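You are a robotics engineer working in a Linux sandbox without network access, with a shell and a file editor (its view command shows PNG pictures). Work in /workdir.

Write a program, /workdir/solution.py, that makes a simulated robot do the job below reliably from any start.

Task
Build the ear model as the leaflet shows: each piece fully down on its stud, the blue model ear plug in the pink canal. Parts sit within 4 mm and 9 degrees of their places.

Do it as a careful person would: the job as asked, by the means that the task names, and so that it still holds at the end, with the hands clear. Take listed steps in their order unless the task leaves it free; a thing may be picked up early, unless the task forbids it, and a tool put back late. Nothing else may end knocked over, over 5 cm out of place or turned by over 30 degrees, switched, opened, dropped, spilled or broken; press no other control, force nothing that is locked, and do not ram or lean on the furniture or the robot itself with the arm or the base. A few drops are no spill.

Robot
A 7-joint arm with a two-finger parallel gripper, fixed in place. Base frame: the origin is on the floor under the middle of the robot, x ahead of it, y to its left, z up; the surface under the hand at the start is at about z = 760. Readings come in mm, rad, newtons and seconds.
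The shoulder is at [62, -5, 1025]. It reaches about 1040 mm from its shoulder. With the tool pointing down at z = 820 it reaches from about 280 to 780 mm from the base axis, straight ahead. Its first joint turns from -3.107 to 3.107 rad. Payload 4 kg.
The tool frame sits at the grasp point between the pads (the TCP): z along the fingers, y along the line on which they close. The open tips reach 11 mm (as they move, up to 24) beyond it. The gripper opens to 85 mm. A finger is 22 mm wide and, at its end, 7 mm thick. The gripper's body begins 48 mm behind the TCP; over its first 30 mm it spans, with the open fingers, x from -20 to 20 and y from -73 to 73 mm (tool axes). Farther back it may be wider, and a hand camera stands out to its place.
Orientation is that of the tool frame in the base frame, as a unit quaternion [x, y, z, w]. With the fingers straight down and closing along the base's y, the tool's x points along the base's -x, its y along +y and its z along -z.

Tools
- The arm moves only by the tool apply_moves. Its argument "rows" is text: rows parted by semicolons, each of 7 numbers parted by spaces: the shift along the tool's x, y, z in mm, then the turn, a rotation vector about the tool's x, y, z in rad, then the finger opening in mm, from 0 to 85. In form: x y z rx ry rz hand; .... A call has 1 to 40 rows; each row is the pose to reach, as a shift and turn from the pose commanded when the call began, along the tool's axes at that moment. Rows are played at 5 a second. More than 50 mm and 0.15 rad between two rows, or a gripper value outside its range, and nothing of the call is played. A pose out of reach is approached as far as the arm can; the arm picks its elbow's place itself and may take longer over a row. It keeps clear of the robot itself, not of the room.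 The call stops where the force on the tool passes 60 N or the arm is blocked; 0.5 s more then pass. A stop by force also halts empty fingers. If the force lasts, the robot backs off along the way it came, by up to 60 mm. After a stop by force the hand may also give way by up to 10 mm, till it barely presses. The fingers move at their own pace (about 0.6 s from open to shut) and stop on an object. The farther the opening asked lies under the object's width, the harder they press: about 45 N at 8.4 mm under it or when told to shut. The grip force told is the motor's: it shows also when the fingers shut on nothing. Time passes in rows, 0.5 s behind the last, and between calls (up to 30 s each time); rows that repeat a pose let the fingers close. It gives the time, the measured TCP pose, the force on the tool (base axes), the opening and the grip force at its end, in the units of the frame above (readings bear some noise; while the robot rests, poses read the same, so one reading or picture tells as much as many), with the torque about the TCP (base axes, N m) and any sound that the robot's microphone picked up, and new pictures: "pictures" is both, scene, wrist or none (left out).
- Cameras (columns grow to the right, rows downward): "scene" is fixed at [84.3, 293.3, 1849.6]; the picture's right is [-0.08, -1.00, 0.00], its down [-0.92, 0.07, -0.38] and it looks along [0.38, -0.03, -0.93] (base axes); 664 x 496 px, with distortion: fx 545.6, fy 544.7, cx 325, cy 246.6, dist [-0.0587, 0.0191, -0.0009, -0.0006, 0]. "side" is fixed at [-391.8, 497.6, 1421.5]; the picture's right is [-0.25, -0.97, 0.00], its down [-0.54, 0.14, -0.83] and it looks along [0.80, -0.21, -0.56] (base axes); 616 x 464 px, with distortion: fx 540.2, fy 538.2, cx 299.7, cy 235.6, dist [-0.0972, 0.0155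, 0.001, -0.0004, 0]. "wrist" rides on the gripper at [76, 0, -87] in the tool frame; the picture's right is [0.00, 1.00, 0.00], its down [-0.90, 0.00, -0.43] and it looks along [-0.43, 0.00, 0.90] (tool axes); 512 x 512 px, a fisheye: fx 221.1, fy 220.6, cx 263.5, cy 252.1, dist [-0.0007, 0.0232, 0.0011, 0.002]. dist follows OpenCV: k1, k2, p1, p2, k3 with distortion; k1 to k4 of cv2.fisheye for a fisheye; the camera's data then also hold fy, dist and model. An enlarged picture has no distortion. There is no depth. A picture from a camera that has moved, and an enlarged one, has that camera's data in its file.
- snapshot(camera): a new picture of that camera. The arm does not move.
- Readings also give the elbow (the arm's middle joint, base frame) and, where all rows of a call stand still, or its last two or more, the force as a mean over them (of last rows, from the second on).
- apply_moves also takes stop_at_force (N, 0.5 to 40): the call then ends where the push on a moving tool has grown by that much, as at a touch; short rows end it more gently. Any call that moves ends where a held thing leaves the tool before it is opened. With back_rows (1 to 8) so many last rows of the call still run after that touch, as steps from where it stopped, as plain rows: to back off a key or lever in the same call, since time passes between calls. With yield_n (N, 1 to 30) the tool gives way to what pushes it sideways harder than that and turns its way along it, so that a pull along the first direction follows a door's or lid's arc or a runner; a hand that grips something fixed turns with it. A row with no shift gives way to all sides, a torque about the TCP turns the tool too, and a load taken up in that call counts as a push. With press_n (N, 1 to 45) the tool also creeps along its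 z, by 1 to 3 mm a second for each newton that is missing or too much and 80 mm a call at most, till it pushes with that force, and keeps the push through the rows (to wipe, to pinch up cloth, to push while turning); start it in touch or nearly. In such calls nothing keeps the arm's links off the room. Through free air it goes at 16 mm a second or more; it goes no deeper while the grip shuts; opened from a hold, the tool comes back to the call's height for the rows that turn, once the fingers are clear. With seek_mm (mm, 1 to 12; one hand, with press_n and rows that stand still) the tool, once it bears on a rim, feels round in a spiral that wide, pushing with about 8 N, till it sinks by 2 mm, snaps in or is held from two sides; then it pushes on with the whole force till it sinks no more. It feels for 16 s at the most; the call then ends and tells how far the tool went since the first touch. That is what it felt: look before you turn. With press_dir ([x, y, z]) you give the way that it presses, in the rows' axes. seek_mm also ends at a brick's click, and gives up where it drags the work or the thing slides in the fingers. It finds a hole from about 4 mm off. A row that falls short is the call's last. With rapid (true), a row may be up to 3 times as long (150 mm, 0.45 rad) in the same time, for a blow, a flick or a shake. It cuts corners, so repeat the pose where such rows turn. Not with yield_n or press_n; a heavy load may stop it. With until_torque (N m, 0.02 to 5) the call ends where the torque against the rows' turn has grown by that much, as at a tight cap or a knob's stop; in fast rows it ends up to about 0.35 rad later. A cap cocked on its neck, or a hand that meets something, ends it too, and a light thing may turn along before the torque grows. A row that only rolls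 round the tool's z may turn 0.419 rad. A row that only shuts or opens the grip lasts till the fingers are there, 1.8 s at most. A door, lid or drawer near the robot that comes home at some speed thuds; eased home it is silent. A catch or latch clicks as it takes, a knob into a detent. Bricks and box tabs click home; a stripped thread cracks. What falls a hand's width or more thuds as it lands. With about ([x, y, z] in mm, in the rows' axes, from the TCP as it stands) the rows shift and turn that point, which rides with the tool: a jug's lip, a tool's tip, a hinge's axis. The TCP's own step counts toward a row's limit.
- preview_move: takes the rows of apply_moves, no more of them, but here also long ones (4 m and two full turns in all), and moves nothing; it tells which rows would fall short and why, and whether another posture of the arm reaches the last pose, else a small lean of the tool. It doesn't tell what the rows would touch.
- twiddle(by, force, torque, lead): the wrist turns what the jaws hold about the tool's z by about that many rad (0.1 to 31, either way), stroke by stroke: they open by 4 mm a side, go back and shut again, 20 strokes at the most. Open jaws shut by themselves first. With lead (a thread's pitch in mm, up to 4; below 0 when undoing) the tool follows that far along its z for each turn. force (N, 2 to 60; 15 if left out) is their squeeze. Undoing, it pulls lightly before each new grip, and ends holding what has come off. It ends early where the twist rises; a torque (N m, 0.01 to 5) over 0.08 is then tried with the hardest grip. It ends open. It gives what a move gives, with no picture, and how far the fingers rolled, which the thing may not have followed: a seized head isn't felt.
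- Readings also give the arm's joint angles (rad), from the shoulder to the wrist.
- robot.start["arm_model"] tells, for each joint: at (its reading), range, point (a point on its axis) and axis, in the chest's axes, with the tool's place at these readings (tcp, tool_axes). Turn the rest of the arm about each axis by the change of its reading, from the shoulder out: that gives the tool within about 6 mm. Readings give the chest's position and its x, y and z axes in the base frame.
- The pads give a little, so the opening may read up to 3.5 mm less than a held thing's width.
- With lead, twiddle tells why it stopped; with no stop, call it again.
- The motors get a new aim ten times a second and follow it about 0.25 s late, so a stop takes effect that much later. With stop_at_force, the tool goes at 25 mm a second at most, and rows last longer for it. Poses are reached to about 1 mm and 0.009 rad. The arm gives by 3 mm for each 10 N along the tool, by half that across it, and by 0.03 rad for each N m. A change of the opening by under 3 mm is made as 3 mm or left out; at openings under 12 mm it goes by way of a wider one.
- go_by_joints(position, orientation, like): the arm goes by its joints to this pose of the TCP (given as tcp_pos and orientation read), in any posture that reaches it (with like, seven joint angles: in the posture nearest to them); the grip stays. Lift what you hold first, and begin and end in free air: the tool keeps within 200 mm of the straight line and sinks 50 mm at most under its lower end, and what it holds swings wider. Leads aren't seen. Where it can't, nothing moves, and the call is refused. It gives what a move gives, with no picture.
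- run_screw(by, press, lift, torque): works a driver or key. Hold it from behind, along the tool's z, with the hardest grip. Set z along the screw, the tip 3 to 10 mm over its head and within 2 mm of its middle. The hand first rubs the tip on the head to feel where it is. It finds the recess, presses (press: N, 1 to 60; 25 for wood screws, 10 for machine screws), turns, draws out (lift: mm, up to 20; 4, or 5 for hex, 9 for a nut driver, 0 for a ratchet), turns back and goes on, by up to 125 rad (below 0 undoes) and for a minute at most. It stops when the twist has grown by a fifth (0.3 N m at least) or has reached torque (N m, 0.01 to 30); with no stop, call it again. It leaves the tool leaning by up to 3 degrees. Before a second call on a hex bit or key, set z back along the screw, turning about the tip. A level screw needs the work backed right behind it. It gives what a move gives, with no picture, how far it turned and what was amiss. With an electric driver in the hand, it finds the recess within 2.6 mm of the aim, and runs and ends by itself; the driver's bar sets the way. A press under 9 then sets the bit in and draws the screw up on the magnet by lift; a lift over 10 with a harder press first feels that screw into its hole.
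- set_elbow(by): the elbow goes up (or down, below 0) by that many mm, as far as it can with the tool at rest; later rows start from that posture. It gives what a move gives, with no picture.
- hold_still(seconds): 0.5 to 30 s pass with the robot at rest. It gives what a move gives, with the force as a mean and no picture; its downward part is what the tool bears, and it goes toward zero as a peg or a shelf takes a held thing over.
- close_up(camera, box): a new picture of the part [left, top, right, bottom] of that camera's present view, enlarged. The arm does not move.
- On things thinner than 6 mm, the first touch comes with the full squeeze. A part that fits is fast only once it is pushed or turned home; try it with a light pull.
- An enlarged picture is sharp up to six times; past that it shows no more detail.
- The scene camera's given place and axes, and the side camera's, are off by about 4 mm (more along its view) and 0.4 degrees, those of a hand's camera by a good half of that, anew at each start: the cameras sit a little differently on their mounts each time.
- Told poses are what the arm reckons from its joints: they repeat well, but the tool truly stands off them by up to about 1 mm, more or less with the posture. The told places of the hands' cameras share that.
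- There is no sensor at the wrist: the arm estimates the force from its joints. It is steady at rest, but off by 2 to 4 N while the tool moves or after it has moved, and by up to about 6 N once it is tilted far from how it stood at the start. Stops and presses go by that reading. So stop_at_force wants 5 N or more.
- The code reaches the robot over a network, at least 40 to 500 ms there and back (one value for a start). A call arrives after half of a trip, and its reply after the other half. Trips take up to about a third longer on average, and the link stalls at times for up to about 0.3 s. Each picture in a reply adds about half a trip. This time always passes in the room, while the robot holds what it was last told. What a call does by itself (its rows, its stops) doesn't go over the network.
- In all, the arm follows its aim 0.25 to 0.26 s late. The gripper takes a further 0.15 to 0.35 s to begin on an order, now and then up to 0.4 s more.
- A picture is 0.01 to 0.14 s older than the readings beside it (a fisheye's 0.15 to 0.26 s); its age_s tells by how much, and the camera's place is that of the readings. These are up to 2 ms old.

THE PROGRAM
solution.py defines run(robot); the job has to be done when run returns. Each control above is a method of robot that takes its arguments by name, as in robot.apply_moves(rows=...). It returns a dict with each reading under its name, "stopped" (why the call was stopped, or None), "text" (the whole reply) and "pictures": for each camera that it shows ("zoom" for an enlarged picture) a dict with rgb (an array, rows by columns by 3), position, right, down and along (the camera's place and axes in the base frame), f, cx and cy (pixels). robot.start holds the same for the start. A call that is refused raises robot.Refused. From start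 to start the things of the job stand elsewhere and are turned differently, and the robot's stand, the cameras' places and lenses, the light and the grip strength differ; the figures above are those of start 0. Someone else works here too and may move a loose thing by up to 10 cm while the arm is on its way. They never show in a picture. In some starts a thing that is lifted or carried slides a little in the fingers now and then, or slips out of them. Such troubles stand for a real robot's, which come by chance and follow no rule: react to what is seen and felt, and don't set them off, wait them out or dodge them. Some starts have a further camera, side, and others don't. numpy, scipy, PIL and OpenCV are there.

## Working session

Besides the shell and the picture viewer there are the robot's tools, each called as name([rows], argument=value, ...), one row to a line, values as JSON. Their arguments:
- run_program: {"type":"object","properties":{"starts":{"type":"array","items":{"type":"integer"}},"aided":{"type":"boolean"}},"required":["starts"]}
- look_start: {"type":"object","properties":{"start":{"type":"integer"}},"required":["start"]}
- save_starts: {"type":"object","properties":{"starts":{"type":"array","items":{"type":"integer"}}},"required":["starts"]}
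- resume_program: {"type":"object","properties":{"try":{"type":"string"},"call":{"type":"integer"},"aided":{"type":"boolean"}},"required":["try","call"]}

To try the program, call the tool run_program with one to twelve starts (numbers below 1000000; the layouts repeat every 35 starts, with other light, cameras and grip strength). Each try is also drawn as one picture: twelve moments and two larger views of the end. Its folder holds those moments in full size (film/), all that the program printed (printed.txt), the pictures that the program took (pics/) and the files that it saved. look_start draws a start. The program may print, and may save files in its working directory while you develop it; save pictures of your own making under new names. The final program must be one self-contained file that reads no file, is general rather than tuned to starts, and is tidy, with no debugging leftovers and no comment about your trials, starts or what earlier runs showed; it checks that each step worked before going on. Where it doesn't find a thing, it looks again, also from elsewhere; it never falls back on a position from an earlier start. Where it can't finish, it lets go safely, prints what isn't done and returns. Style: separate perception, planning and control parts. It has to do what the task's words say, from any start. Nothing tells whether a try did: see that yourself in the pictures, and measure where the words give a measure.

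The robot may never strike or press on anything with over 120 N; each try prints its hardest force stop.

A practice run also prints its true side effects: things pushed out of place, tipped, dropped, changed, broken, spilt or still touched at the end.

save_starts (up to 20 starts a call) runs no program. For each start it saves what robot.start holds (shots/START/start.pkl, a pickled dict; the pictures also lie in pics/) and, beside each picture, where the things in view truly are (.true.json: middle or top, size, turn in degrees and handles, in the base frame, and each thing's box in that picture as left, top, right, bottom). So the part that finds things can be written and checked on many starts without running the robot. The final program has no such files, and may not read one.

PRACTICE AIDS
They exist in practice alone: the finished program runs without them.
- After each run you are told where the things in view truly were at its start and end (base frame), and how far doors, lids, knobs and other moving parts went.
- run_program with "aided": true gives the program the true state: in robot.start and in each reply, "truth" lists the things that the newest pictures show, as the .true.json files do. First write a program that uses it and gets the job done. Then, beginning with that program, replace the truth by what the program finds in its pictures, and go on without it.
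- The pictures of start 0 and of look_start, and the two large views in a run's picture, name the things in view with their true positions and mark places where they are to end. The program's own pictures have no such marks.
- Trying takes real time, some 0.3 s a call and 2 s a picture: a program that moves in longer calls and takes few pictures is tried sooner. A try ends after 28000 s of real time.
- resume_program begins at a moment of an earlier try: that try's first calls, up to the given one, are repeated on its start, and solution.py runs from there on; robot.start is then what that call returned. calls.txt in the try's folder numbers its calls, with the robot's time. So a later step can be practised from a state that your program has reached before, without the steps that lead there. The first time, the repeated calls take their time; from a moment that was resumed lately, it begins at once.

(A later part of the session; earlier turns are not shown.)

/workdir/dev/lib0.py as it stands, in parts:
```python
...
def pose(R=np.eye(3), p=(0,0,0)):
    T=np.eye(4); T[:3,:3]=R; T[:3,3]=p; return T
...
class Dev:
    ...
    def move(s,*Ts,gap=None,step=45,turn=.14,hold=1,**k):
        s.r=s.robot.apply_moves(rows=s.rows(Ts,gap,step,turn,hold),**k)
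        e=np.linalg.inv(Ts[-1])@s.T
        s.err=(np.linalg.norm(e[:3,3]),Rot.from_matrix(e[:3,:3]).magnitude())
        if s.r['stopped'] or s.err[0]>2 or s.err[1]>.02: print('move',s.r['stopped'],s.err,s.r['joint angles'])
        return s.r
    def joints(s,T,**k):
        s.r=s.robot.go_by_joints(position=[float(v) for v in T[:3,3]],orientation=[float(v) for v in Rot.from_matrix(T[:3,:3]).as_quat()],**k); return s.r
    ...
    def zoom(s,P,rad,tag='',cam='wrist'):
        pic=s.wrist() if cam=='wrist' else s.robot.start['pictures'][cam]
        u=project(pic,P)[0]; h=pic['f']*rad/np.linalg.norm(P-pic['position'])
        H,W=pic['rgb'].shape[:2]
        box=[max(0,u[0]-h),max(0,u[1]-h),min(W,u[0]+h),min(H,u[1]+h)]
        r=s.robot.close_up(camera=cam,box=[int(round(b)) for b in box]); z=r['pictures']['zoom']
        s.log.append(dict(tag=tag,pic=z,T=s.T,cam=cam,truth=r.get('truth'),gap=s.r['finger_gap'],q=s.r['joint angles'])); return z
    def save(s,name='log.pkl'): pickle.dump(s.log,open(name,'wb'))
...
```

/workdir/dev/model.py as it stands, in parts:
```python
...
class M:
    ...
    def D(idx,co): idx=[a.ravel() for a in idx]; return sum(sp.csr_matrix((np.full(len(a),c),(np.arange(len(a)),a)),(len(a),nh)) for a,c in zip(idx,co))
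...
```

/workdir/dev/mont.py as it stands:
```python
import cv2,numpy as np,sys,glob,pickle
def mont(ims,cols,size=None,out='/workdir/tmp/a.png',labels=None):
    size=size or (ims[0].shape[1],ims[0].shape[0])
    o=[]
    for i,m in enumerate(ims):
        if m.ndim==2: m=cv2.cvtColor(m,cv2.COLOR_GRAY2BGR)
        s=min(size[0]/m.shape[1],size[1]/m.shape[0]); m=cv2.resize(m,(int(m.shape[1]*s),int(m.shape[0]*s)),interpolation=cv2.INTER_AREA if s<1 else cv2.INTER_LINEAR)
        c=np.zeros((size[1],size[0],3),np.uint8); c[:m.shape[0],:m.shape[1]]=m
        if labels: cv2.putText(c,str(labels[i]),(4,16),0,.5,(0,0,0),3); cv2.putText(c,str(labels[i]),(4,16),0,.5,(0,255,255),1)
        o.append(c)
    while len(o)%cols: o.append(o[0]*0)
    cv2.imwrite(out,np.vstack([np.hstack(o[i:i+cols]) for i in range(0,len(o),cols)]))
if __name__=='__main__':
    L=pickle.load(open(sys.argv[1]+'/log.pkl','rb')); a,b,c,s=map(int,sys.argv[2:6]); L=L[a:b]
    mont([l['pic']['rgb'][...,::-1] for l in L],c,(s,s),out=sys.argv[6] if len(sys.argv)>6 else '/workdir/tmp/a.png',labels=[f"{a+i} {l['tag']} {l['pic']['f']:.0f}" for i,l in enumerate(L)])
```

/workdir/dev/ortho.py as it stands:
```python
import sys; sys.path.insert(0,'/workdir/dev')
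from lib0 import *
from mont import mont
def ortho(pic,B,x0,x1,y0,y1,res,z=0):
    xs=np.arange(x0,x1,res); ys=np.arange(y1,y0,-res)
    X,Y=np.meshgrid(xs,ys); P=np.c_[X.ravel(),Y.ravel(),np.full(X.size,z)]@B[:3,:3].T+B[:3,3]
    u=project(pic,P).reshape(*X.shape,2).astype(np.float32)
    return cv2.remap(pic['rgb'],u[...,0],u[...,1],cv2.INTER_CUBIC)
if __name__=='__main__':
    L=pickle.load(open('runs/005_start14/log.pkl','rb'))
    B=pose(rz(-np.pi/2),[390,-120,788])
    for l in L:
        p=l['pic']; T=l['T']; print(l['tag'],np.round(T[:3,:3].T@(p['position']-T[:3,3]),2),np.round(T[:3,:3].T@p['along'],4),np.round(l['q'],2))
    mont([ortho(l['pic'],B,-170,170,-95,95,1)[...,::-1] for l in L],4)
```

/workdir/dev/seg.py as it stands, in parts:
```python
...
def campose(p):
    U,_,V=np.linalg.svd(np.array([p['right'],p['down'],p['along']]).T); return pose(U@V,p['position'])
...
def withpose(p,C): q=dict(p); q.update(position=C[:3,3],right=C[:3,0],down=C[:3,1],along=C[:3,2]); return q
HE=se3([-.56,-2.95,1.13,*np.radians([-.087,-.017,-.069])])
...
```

```bash
cd /workdir; head -22 runs/007_start14/printed.txt; python3 -c "
import sys; sys.path.insert(0,'dev')
from mont import *
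fs=sorted(glob.glob('runs/007_start14/pics/*zoom.png'))
mont([cv2.imread(f) for f in fs],5,(340,340))"
```

```text
gap | None [-60.18  50.52  69.98] F [-0.4, -2.2, 1.4] gap 85.2 0.1 ['mean force: [-0.43, -2.22, 1.46]']
gap | None [-59.98  49.72  69.88] F [-0.1, -3.4, 0.3] gap 60.0 0.2 ['mean force: [-0.16, -3.34, 0.42]']
gap | None [-59.88  50.72  69.88] F [0.0, -1.9, 1.5] gap 40.0 0.0 ['mean force: [-0.01, -1.9, 1.48]']
gap | None [-59.78  49.72  69.88] F [1.0, -1.4, 0.9] gap 20.0 0.0 ['mean force: [0.99, -1.36, 0.96]']
gap | None [-59.98  49.82  70.98] F [1.3, -1.2, 1.3] gap 0.0 29.9 ['mean force: [1.29, -1.28, 1.39]']
pre | None [-60.08  50.22  29.48] F [0.7, -1.2, 1.1] gap 0.0 30.1 ['mean force: [1.03, -1.14, 0.03]']
move stopped in row 9: the force on the tool changed by as much as was asked; the commanded pose now lies on the row's line, as far along as the tool got (np.float64(5.492285498770087), 0.0019999993333337336) [0.002, 0.555, 0.223, 2.046, -0.222, 0.564, -2.766]
touch | stopped in row 9: the force on the tool changed by as much as was asked; the commanded pose now lies on the row's line, as far along as the tool got [-60.18  50.32  23.48] F [2.3, -0.9, 2.2] gap 0.0 29.8 ["stopped in row 9: the force on the tool changed by as much as was asked; the commanded pose now lies on the row's line, as far along as the tool got"]
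at | None [285.22 -46.38  11.48] F [1.5, -1.9, 1.2] gap 60.0 0.2 ['mean force: [1.31, -1.94, 0.97]']
grip | None [285.52 -46.28  12.38] F [2.4, -0.6, 1.4] gap 36.5 39.8 ['mean force: [2.49, -0.49, 1.39]']
hover | None [100.92 -26.38  35.28] F [1.0, -2.2, 0.8] gap 36.5 39.5 ['mean force: [1.05, -2.15, 0.7]']
7 | None [101.22 -26.28  32.98] F [1.1, -2.1, -0.1] gap 36.5 39.2 ['mean force: [1.17, -2.12, -0.16]']
6 | None [101.12 -26.28  31.98] F [1.3, -2.1, -0.3] gap 36.5 39.7 ['mean force: [1.3, -2.06, -0.37]']
5 | None [101.12 -26.28  30.98] F [1.5, -2.8, 0.2] gap 36.5 40.4 ['mean force: [1.37, -2.81, 0.19]']
4 | None [101.32 -26.18  29.88] F [1.8, -2.6, -0.2] gap 36.5 40.0 ['mean force: [1.69, -2.51, -0.02]']
3 | None [101.32 -26.18  29.08] F [1.7, -1.8, -0.4] gap 36.5 40.2 ['mean force: [1.71, -1.89, -0.33]']
2 | None [101.32 -26.08  27.88] F [1.3, -1.8, 0.5] gap 36.5 40.7 ['mean force: [1.37, -1.83, 0.47]']
1 | None [101.52 -26.08  26.88] F [2.3, -1.4, 0.8] gap 36.5 40.1 ['mean force: [2.25, -1.4, 0.77]']
0 | None [101.42 -25.98  25.98] F [2.4, -2.1, 1.9] gap 36.5 39.5 ['mean force: [2.41, -2.03, 1.93]']
-1 | None [101.42 -25.98  25.88] F [2.2, -1.8, 4.2] gap 36.5 40.0 ['mean force: [2.15, -1.81, 4.03]']
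-2 | None [101.42 -25.98  25.88] F [1.8, -1.6, 6.6] gap 36.5 40.5 ['mean force: [1.73, -1.54, 6.55]']
-3 | None [101.52 -25.98  25.88] F [1.4, -1.3, 9.0] gap 36.5 39.8 ['mean force: [1.31, -1.24, 8.97]']
```

View /workdir/tmp/a.png

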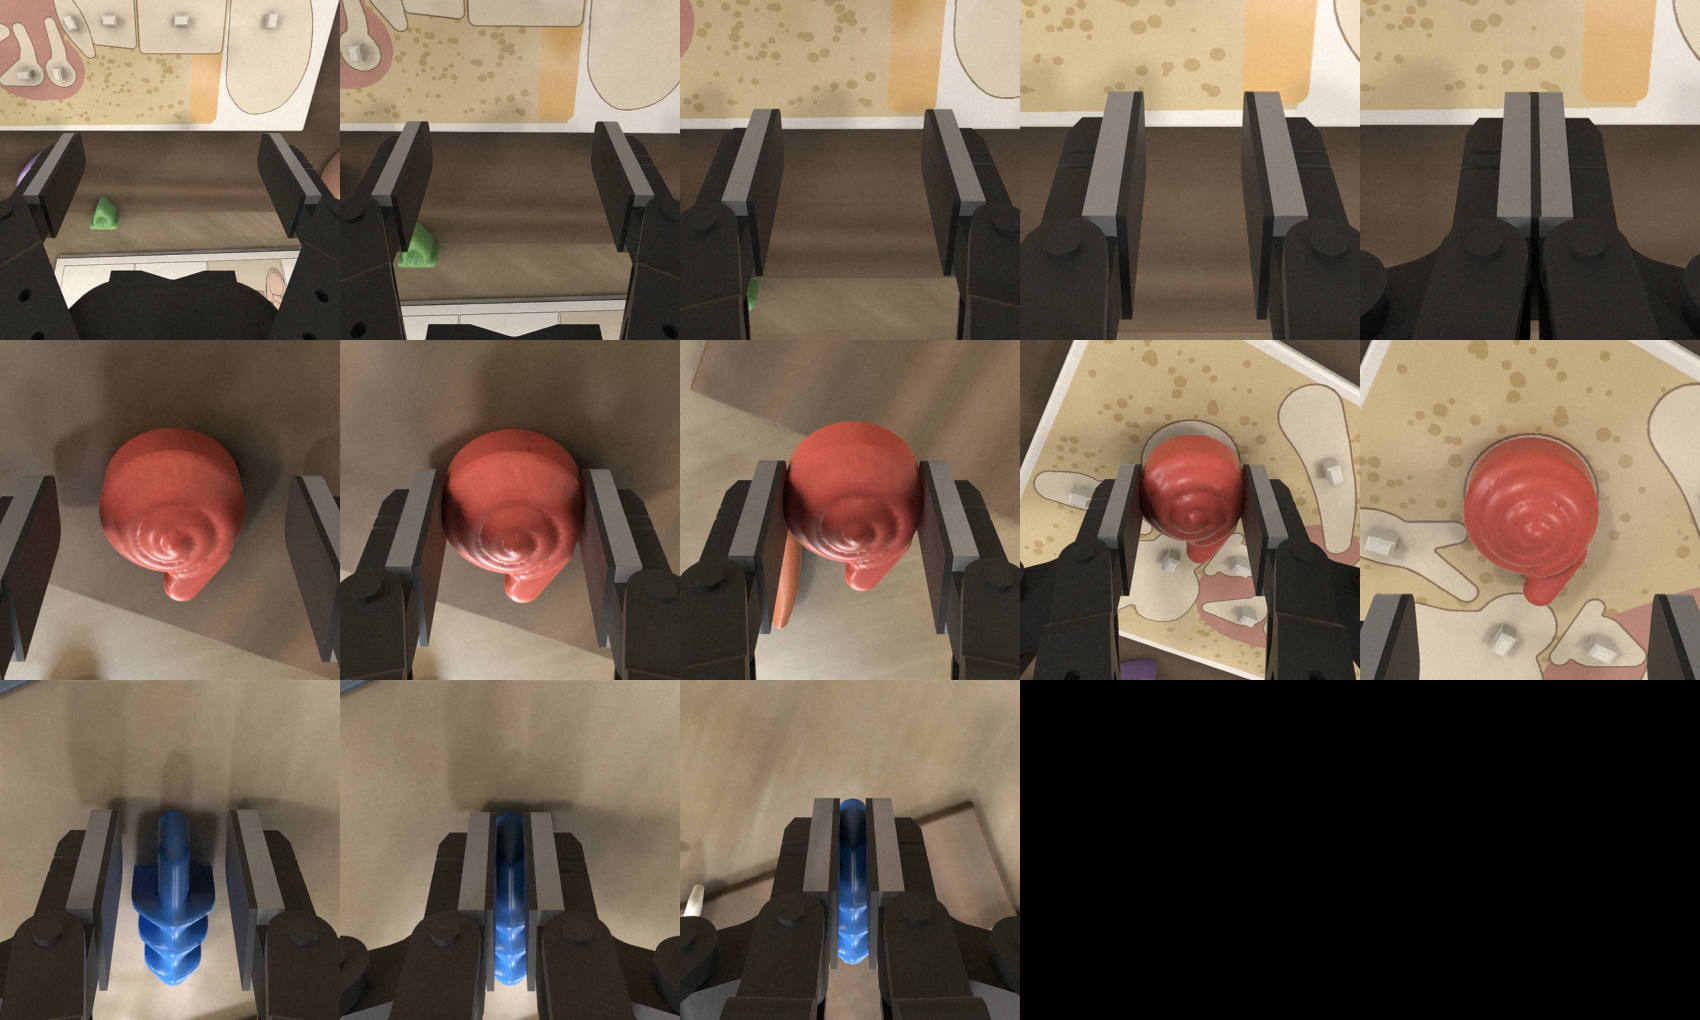

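```bash
cd /workdir; cat > solution.py <<'E'
import sys; sys.path.insert(0,'/workdir/dev')
from seg import *
def tip(g): return 11+57.15*(np.sqrt(1-((g/2-5.3)/57.15)**2)-np.cos(np.radians(40.5)))
def run(robot):
    d=Dev(robot); R=pickle.load(open('/workdir/tmp/models.pkl','rb'))
    b=pose(p=[-.98,.47,-.88]); B=b@pose(rz(-np.pi/2),[390,-120,783.1])@pose(p=[.75,1.06,0])
    up=lambda T,h: pose(p=[0,0,h])@T
    side=robot.start['pictures']['side']['position']; print(side)
    G=B@pose(rz(np.pi/2)@DOWN,[-60,0,0])
    d.move(up(G,70))
    for g in (85,70,55,40,25,12):
        d.move(up(G,70),gap=g,hold=6); d.zoom((d.T@[0,0,10,1])[:3],max(g/2+20,30),'gap')
    for g in (85,60,45,25):
        d.move(up(G@pose(p=[-55,0,0]),40),gap=g,hold=4)
        d.move(up(G@pose(p=[-55,0,0]),tip(g)+3),hold=2)
        d.move(up(G@pose(p=[-55,0,0]),tip(g)-4),step=1,stop_at_force=6); r=robot.hold_still(seconds=.5); d.r=r; print(g,tip(g),d.T[2,3]-782,r['force'])
    n='model ear plug'; T=b@R[n][1]; P=T@pose(rz(np.pi/2)@DOWN,[0,1.4,4+tip(48)])
    d.move(up(d.T,150),gap=66); d.joints(up(P,150)); d.move(up(P,25),hold=2); d.move(P,step=10,hold=3); d.move(P,gap=0,hold=5); print(d.r['finger_gap'])
    d.zoom((d.T@[0,0,15,1])[:3],40,'plug'); d.move(up(P,250)); d.zoom((d.T@[0,0,15,1])[:3],40,'plug')
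    print(robot.preview_move(rows='0 0 0 0 0 3 0; 600 0 0 0 0 3 0')['text']); print(robot.preview_move(rows='0 0 0 0 0 -3 0;0 0 0 0 0 -6 0')['text']);  r=robot.preview_move(rows='0 0 10 0 0 0 0'); print(r)
    c=robot.start['pictures']['scene']['position']
    for p in ([450,0,1300],[500,0,1550],[400,0,1650],[450,-100,1800]):
        p=np.array(p,float); z=c-p; z/=np.linalg.norm(z)
        x=np.cross([0,1,0],z); x/=np.linalg.norm(x)
        try: d.joints(pose(np.c_[x,np.cross(z,x),z],p))
        except robot.Refused as e: print(e); continue
        d.zoom((d.T@[0,0,28,1])[:3],45,'under',cam='scene')
    z=np.array([-1.,0,0]); x=np.array([0,0,1.]); z=np.array([0,-1.,0]); 
    for x in (np.array([1.,0,0]),np.array([0,0,1.])):
        try: d.joints(pose(np.c_[x,np.cross(z,x),z],[550,-350,1350])); d.zoom((d.T@[30,0,-80,1])[:3],140,'hand',cam='scene')
        except robot.Refused as e: print(e)
    d.save()
E
```

```text
(no output)
```

run_program(starts=[14], aided=true)

```text
start 14: the program ran to its end; ended at 90 s after 50 calls; force stops 0; side effects: ear plug is still touched; picture: runs/008_start14/film.png
truly, at the start (base frame, mm): ear model base middle [390.0, -120.0, 778.0], turned -90.0 degrees; outer ear middle [556.0, 103.0, 779.0], turned 89.0 degrees; wide canal piece middle [381.0, 106.0, 777.0], turned -72.0 degrees; narrow canal piece middle [304.0, -328.0, 777.0], turned 5.0 degrees; eardrum middle [523.0, -182.0, 776.0], turned -144.0 degrees; hammer bone middle [407.0, 211.0, 777.0], turned 133.0 degrees; anvil bone middle [534.0, -492.0, 769.0], turned -2.0 degrees; stirrup bone middle [572.0, -124.0, 776.0], turned 0.0 degrees; balance organ middle [526.0, -313.0, 778.0], turned -72.0 degrees; cochlea middle [344.0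, -408.0, 780.0], turned 177.0 degrees; nerve middle [397.0, 263.0, 769.0], turned 176.0 degrees; throat tube middle [364.0, -543.0, 769.0], turned 155.0 degrees; model ear plug middle [538.0, 277.0, 769.0], turned -114.0 degrees; walnut work board middle [430.0, -120.0, 764.0], turned -90.0 degrees
truly, at the end (base frame, mm): ear model base middle [390.0, -120.0, 778.0], turned -90.0 degrees; outer ear middle [556.0, 103.0, 779.0], turned 89.0 degrees; wide canal piece middle [381.0, 106.0, 777.0], turned -72.0 degrees; narrow canal piece middle [304.0, -328.0, 777.0], turned 5.0 degrees; eardrum middle [523.0, -182.0, 776.0], turned -144.0 degrees; hammer bone middle [407.0, 211.0, 777.0], turned 133.0 degrees; anvil bone middle [534.0, -492.0, 769.0], turned -2.0 degrees; stirrup bone middle [572.0, -124.0, 776.0], turned 0.0 degrees; balance organ middle [526.0, -313.0, 778.0], turned -72.0 degrees; cochlea middle [344.0, -408.0, 780.0], turned 177.0 degrees; nerve middle [397.0, 263.0, 769.0], turned 176.0 degrees; throat tube middle [364.0, -543.0, 769.0], turned 155.0 degrees; model ear plug middle [550.0, -367.0, 1349.0], turned 0.0 degrees; camera swivel arm middle [606.0, -685.0, 1143.0], turned to -0.0 degrees (shut -90.0, open 90.0); camera head middle [603.0, -696.0, 1146.0], turned to -0.0 degrees (shut -45.0, open 45.0); pocket camera middle [600.0, -701.0, 1094.0], turned -112.0 degrees
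truly, parts that move: camera swivel arm turns from -90 (shut) to 90 (open) degrees: -0 at the start, -0 to -0 on the way, -0 at the end; camera head turns from -45 (shut) to 45 (open) degrees: -0 at the start, -0 to -0 on the way, -0 at the end
reach
would fall short: row 1, 2 (row 1: joint 6, 7 at its end (1 is at the shoulder); short by 1.0 mm and 1.431 rad; another posture of the arm reaches the last pose)
{'stopped': None, 'text': 'every row is in reach', 'every row is in reach': '', 'truth': [{'name': 'ear model base', 'centre': [390.0, -120.0, 778.0], 'size': [320.0, 166.0, 20.0], 'yaw': -90.0, 'tilt': 0, 'foot_top_z': [768.0, 788.0]}, {'name': 'outer ear', 'centre': [556.0, 103.0, 779.0], 'size': [53.0, 129.0, 23.0], 'yaw': 89.0, 'tilt': 0, 'foot_top_z': [768.0, 791.0]}, {'name': 'wide canal piece', 'centre': [381.0, 106.0, 777.0], 'size': [52.0, 42.0, 18.0], 'yaw': -72.0, 'tilt': 0, 'foot_top_z': [768.0, 786.0]}, {'name': 'narrow canal piece', 'centre': [304.0, -328.0, 777.0], 'size': [35.0, 35.0, 18.0], 'yaw': 5.0, 'tilt': 0, 'foot_top_z': [768.0, 786.0]}, {'name': 'eardrum', 'centre': [523.0, -182.0, 776.0], 'size': [20.0, 45.0, 17.0], 'yaw': -144.0, 'tilt': 0, 'foot_top_z': [768.0, 785.0]}, {'name': 'hammer bone', 'centre': [407.0, 211.0, 777.0], 'size': [18.0, 46.0, 18.0], 'yaw': 133.0, 'tilt': 0, 'foot_top_z': [768.0, 786.0]}, {'name': 'anvil bone', 'centre': [534.0, -492.0, 769.0], 'size': [30.0, 42.0, 18.0], 'yaw': -2.0, 'tilt': 0, 'foot_top_z': [760.0, 778.0]}, {'name': 'stirrup bone', 'centre': [572.0, -124.0, 776.0], 'size': [27.0, 27.0, 16.0], 'yaw': 0.0, 'tilt': 0, 'foot_top_z': [768.0, 784.0]}, {'name': 'balance organ', 'centre': [526.0, -313.0, 778.0], 'size': [60.0, 65.0, 20.0], 'yaw': -72.0, 'tilt': 0, 'foot_top_z': [768.0, 788.0]}, {'name': 'cochlea',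 'centre': [344.0, -408.0, 780.0], 'size': [38.0, 43.0, 25.0], 'yaw': 177.0, 'tilt': 0, 'foot_top_z': [768.0, 793.0]}, {'name': 'nerve', 'centre': [397.0, 263.0, 769.0], 'size': [51.0, 24.0, 17.0], 'yaw': 176.0, 'tilt': 0, 'foot_top_z': [760.0, 777.0]}, {'name': 'throat tube', 'centre': [364.0, -543.0, 769.0], 'size': [65.0, 61.0, 18.0], 'yaw': 155.0, 'tilt': 0, 'foot_top_z': [760.0, 778.0]}, {'name': 'model ear plug', 'centre': [539.0, 277.0, 1018.0], 'size': [48.0, 22.0, 19.0], 'yaw': -114.0, 'tilt': 0, 'foot_top_z': [1009.0, 1028.0]}, {'name': 'demonstration ear block', 'centre': [565.0, 384.0, 781.0], 'size': [76.0, 112.0, 42.0], 'yaw': -90.0, 'tilt': 0, 'foot_top_z': [760.0, 802.0]}, {'name': 'ear model leaflet', 'centre': [745.0, 25.0, 893.0], 'size': [420.0, 193.0, 265.0], 'yaw': -87.0, 'tilt': 0, 'foot_top_z': [760.0, 1025.0]}], 'pictures': {}}
it found no way there; nothing moved
it found no way there; nothing moved
```

```bash
cd /workdir; grep -v '^move\|^{' runs/008_start14/printed.txt | cut -c1-250; python3 dev/mont.py runs/008_start14 4 20 4 440
```

```text
[  39.8  569.  1499.3]
85 10.928078827646985 10.799999999999955 [0.8, -0.7, 1.1]
60 19.079509283045233 18.799999999999955 [1.6, -0.5, 0.8]
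45 22.043097230280235 21.799999999999955 [0.7, -3.4, 1.2]
25 24.237441669999754 23.799999999999955 [1.8, -1.3, 1.7]
48.5
every row is in reach
would fall short: row 1, 2 (row 1: joint 6, 7 at its end (1 is at the shoulder); short by 1.0 mm and 1.431 rad; another posture of the arm reaches the last pose)
it found no way there; nothing moved
it found no way there; nothing moved
```

View /workdir/tmp/a.png

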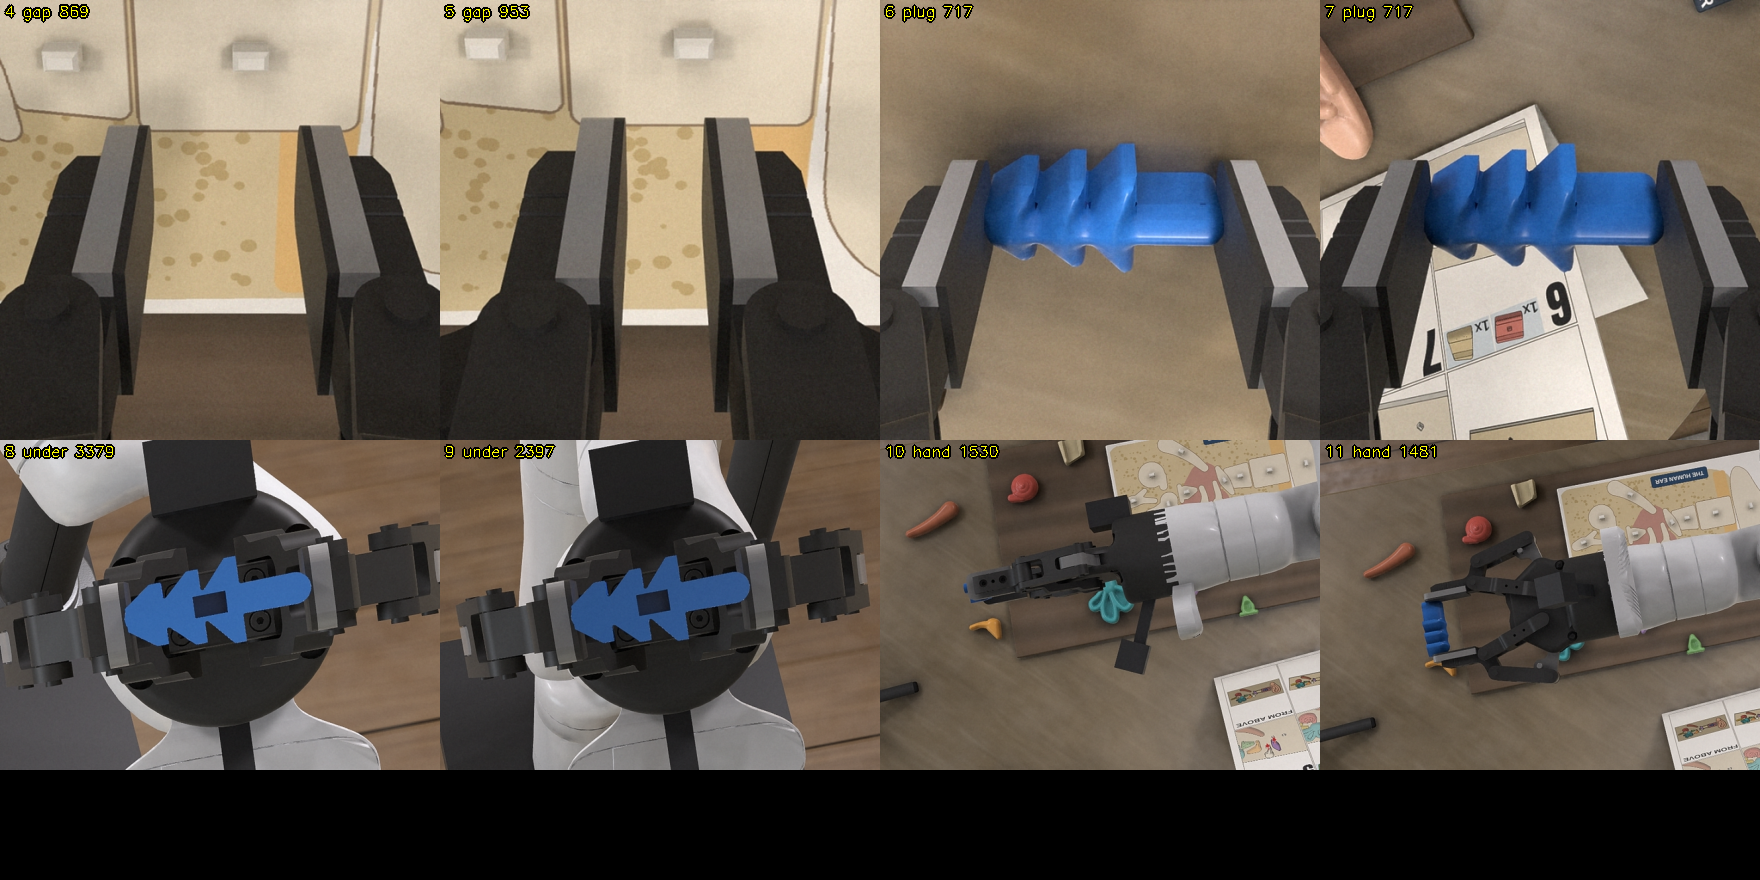

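```bash
cd /workdir; cat > tmp/v.py <<'E'
import sys; sys.path.insert(0,'/workdir/dev')
from model import *
np.set_printoptions(precision=2,suppress=True,linewidth=200)
L=pickle.load(open('runs/008_start14/log.pkl','rb')); R=pickle.load(open('tmp/models.pkl','rb')); D=pickle.load(open('tmp/seg.pkl','rb'))
def grid(im,x0,x1,y0,y1,res,st):
    im=im[...,::-1].copy()
    for x in np.arange(np.ceil(x0/st)*st,x1,st): cv2.line(im,(int((x-x0)/res),0),(int((x-x0)/res),2000),(0,255,255) if x==0 else (0,160,0),1)
    for y in np.arange(np.ceil(y0/st)*st,y1,st): cv2.line(im,(0,int((y1-y)/res)),(2000,int((y1-y)/res)),(0,255,255) if y==0 else (0,160,0),1)
    return im
ims=[]
# hand, tool x-z plane and y-z plane
l=L[10]; ims.append(grid(ortho(l['pic'],l['T']@pose(rx(np.pi/2)),-110,130,-200,40,.5),-110,130,-200,40,.5,20))
l=L[11]; ims.append(grid(ortho(l['pic'],l['T']@pose(np.array([[0,0,1],[1,0,0],[0,1,0.]])),-120,120,-200,40,.5),-120,120,-200,40,.5,20))
# plug underside
for l in L[8:10]:
    o=ortho(l['pic'],l['T'],-40,40,-40,40,.1,4+21.4); m=(o[...,2].astype(int)-o[...,0]>48).astype(np.uint8)
    cs,h=cv2.findContours(m,cv2.RETR_CCOMP,1); cs=sorted(cs,key=cv2.contourArea)[::-1]
    P=cs[0][:,0]*[.1,-.1]; S=cs[1][:,0]*[.1,-.1]; print('plug',np.ptp(P,axis=0),'socket',np.ptp(S,axis=0),(S.min(0)+S.max(0))/2-(P.min(0)+P.max(0))/2)
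    if l is L[8]: pickle.dump(P-(P.min(0)+P.max(0))/2,open('tmp/plugfoot.pkl','wb'))
T=R['wide canal piece'][1]; V=D['wide canal piece'][1]
for z in (16,17):
    ims.append(np.vstack([np.hstack([grid(cv2.normalize(ortho(V[i][0],T,-74,-58,-8,8,1/15,z),None,0,255,cv2.NORM_MINMAX),-8,8,-8,8,1/15,4) for i in r]) for r in ((0,3),(6,9))]))
mont(ims,4,(480,480))
# finger corners: pad plane x=11
for k in (4,5):
    l=L[k]; p=withpose(l['pic'],pose(p=[-.98,.47,-.88])@campose(l['pic'])@HE); C=np.linalg.inv(l['T'])@campose(p)
    for u,v,x in {4:[(108,126,11),(150,126,11),(72,273,11),(125,273,11),(72,157,6.5),(60,175,6.5),(300,126,11),(339,126,11),(375,157,6.5)],5:[(141,118,11),(186,118,11),(265,118,11),(310,118,11),(109,151,6.5),(96,170,6.5),(116,279,11)]}[k]:
        r=C[:3,:3]@[(u*512/440-p['cx'])/p['f'],(v*512/440-p['cy'])/p['f'],1]; print(l['gap'],C[:3,3]+r*(x-C[0,3])/r[0])
E
rm tmp/a.png; python3 tmp/v.py
```

```text
plug [22.  48.3] socket [5.5 8.3] [-0.05 -1.7 ]
plug [21.9 48.1] socket [5.5 8.5] [ 0.  -1.7]
25.2 [ 11.   -19.13  20.01]
25.2 [ 11.   -12.19  20.02]
25.2 [ 11.   -18.99 -13.74]
25.2 [ 11.   -12.4  -13.73]
25.2 [  6.5  -25.03  17.62]
25.2 [  6.5  -26.05  12.68]
25.2 [11.   12.59 20.05]
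25.2 [11.   19.03 20.06]
25.2 [ 6.5  24.94 17.69]
12.0 [ 11.   -12.56  20.39]
12.0 [11.   -5.76 20.4 ]
12.0 [11.    6.16 20.42]
12.0 [11.   12.96 20.43]
12.0 [  6.5  -17.39  18.24]
12.0 [  6.5  -18.69  13.44]
12.0 [ 11.  -12.4 -13.5]
```

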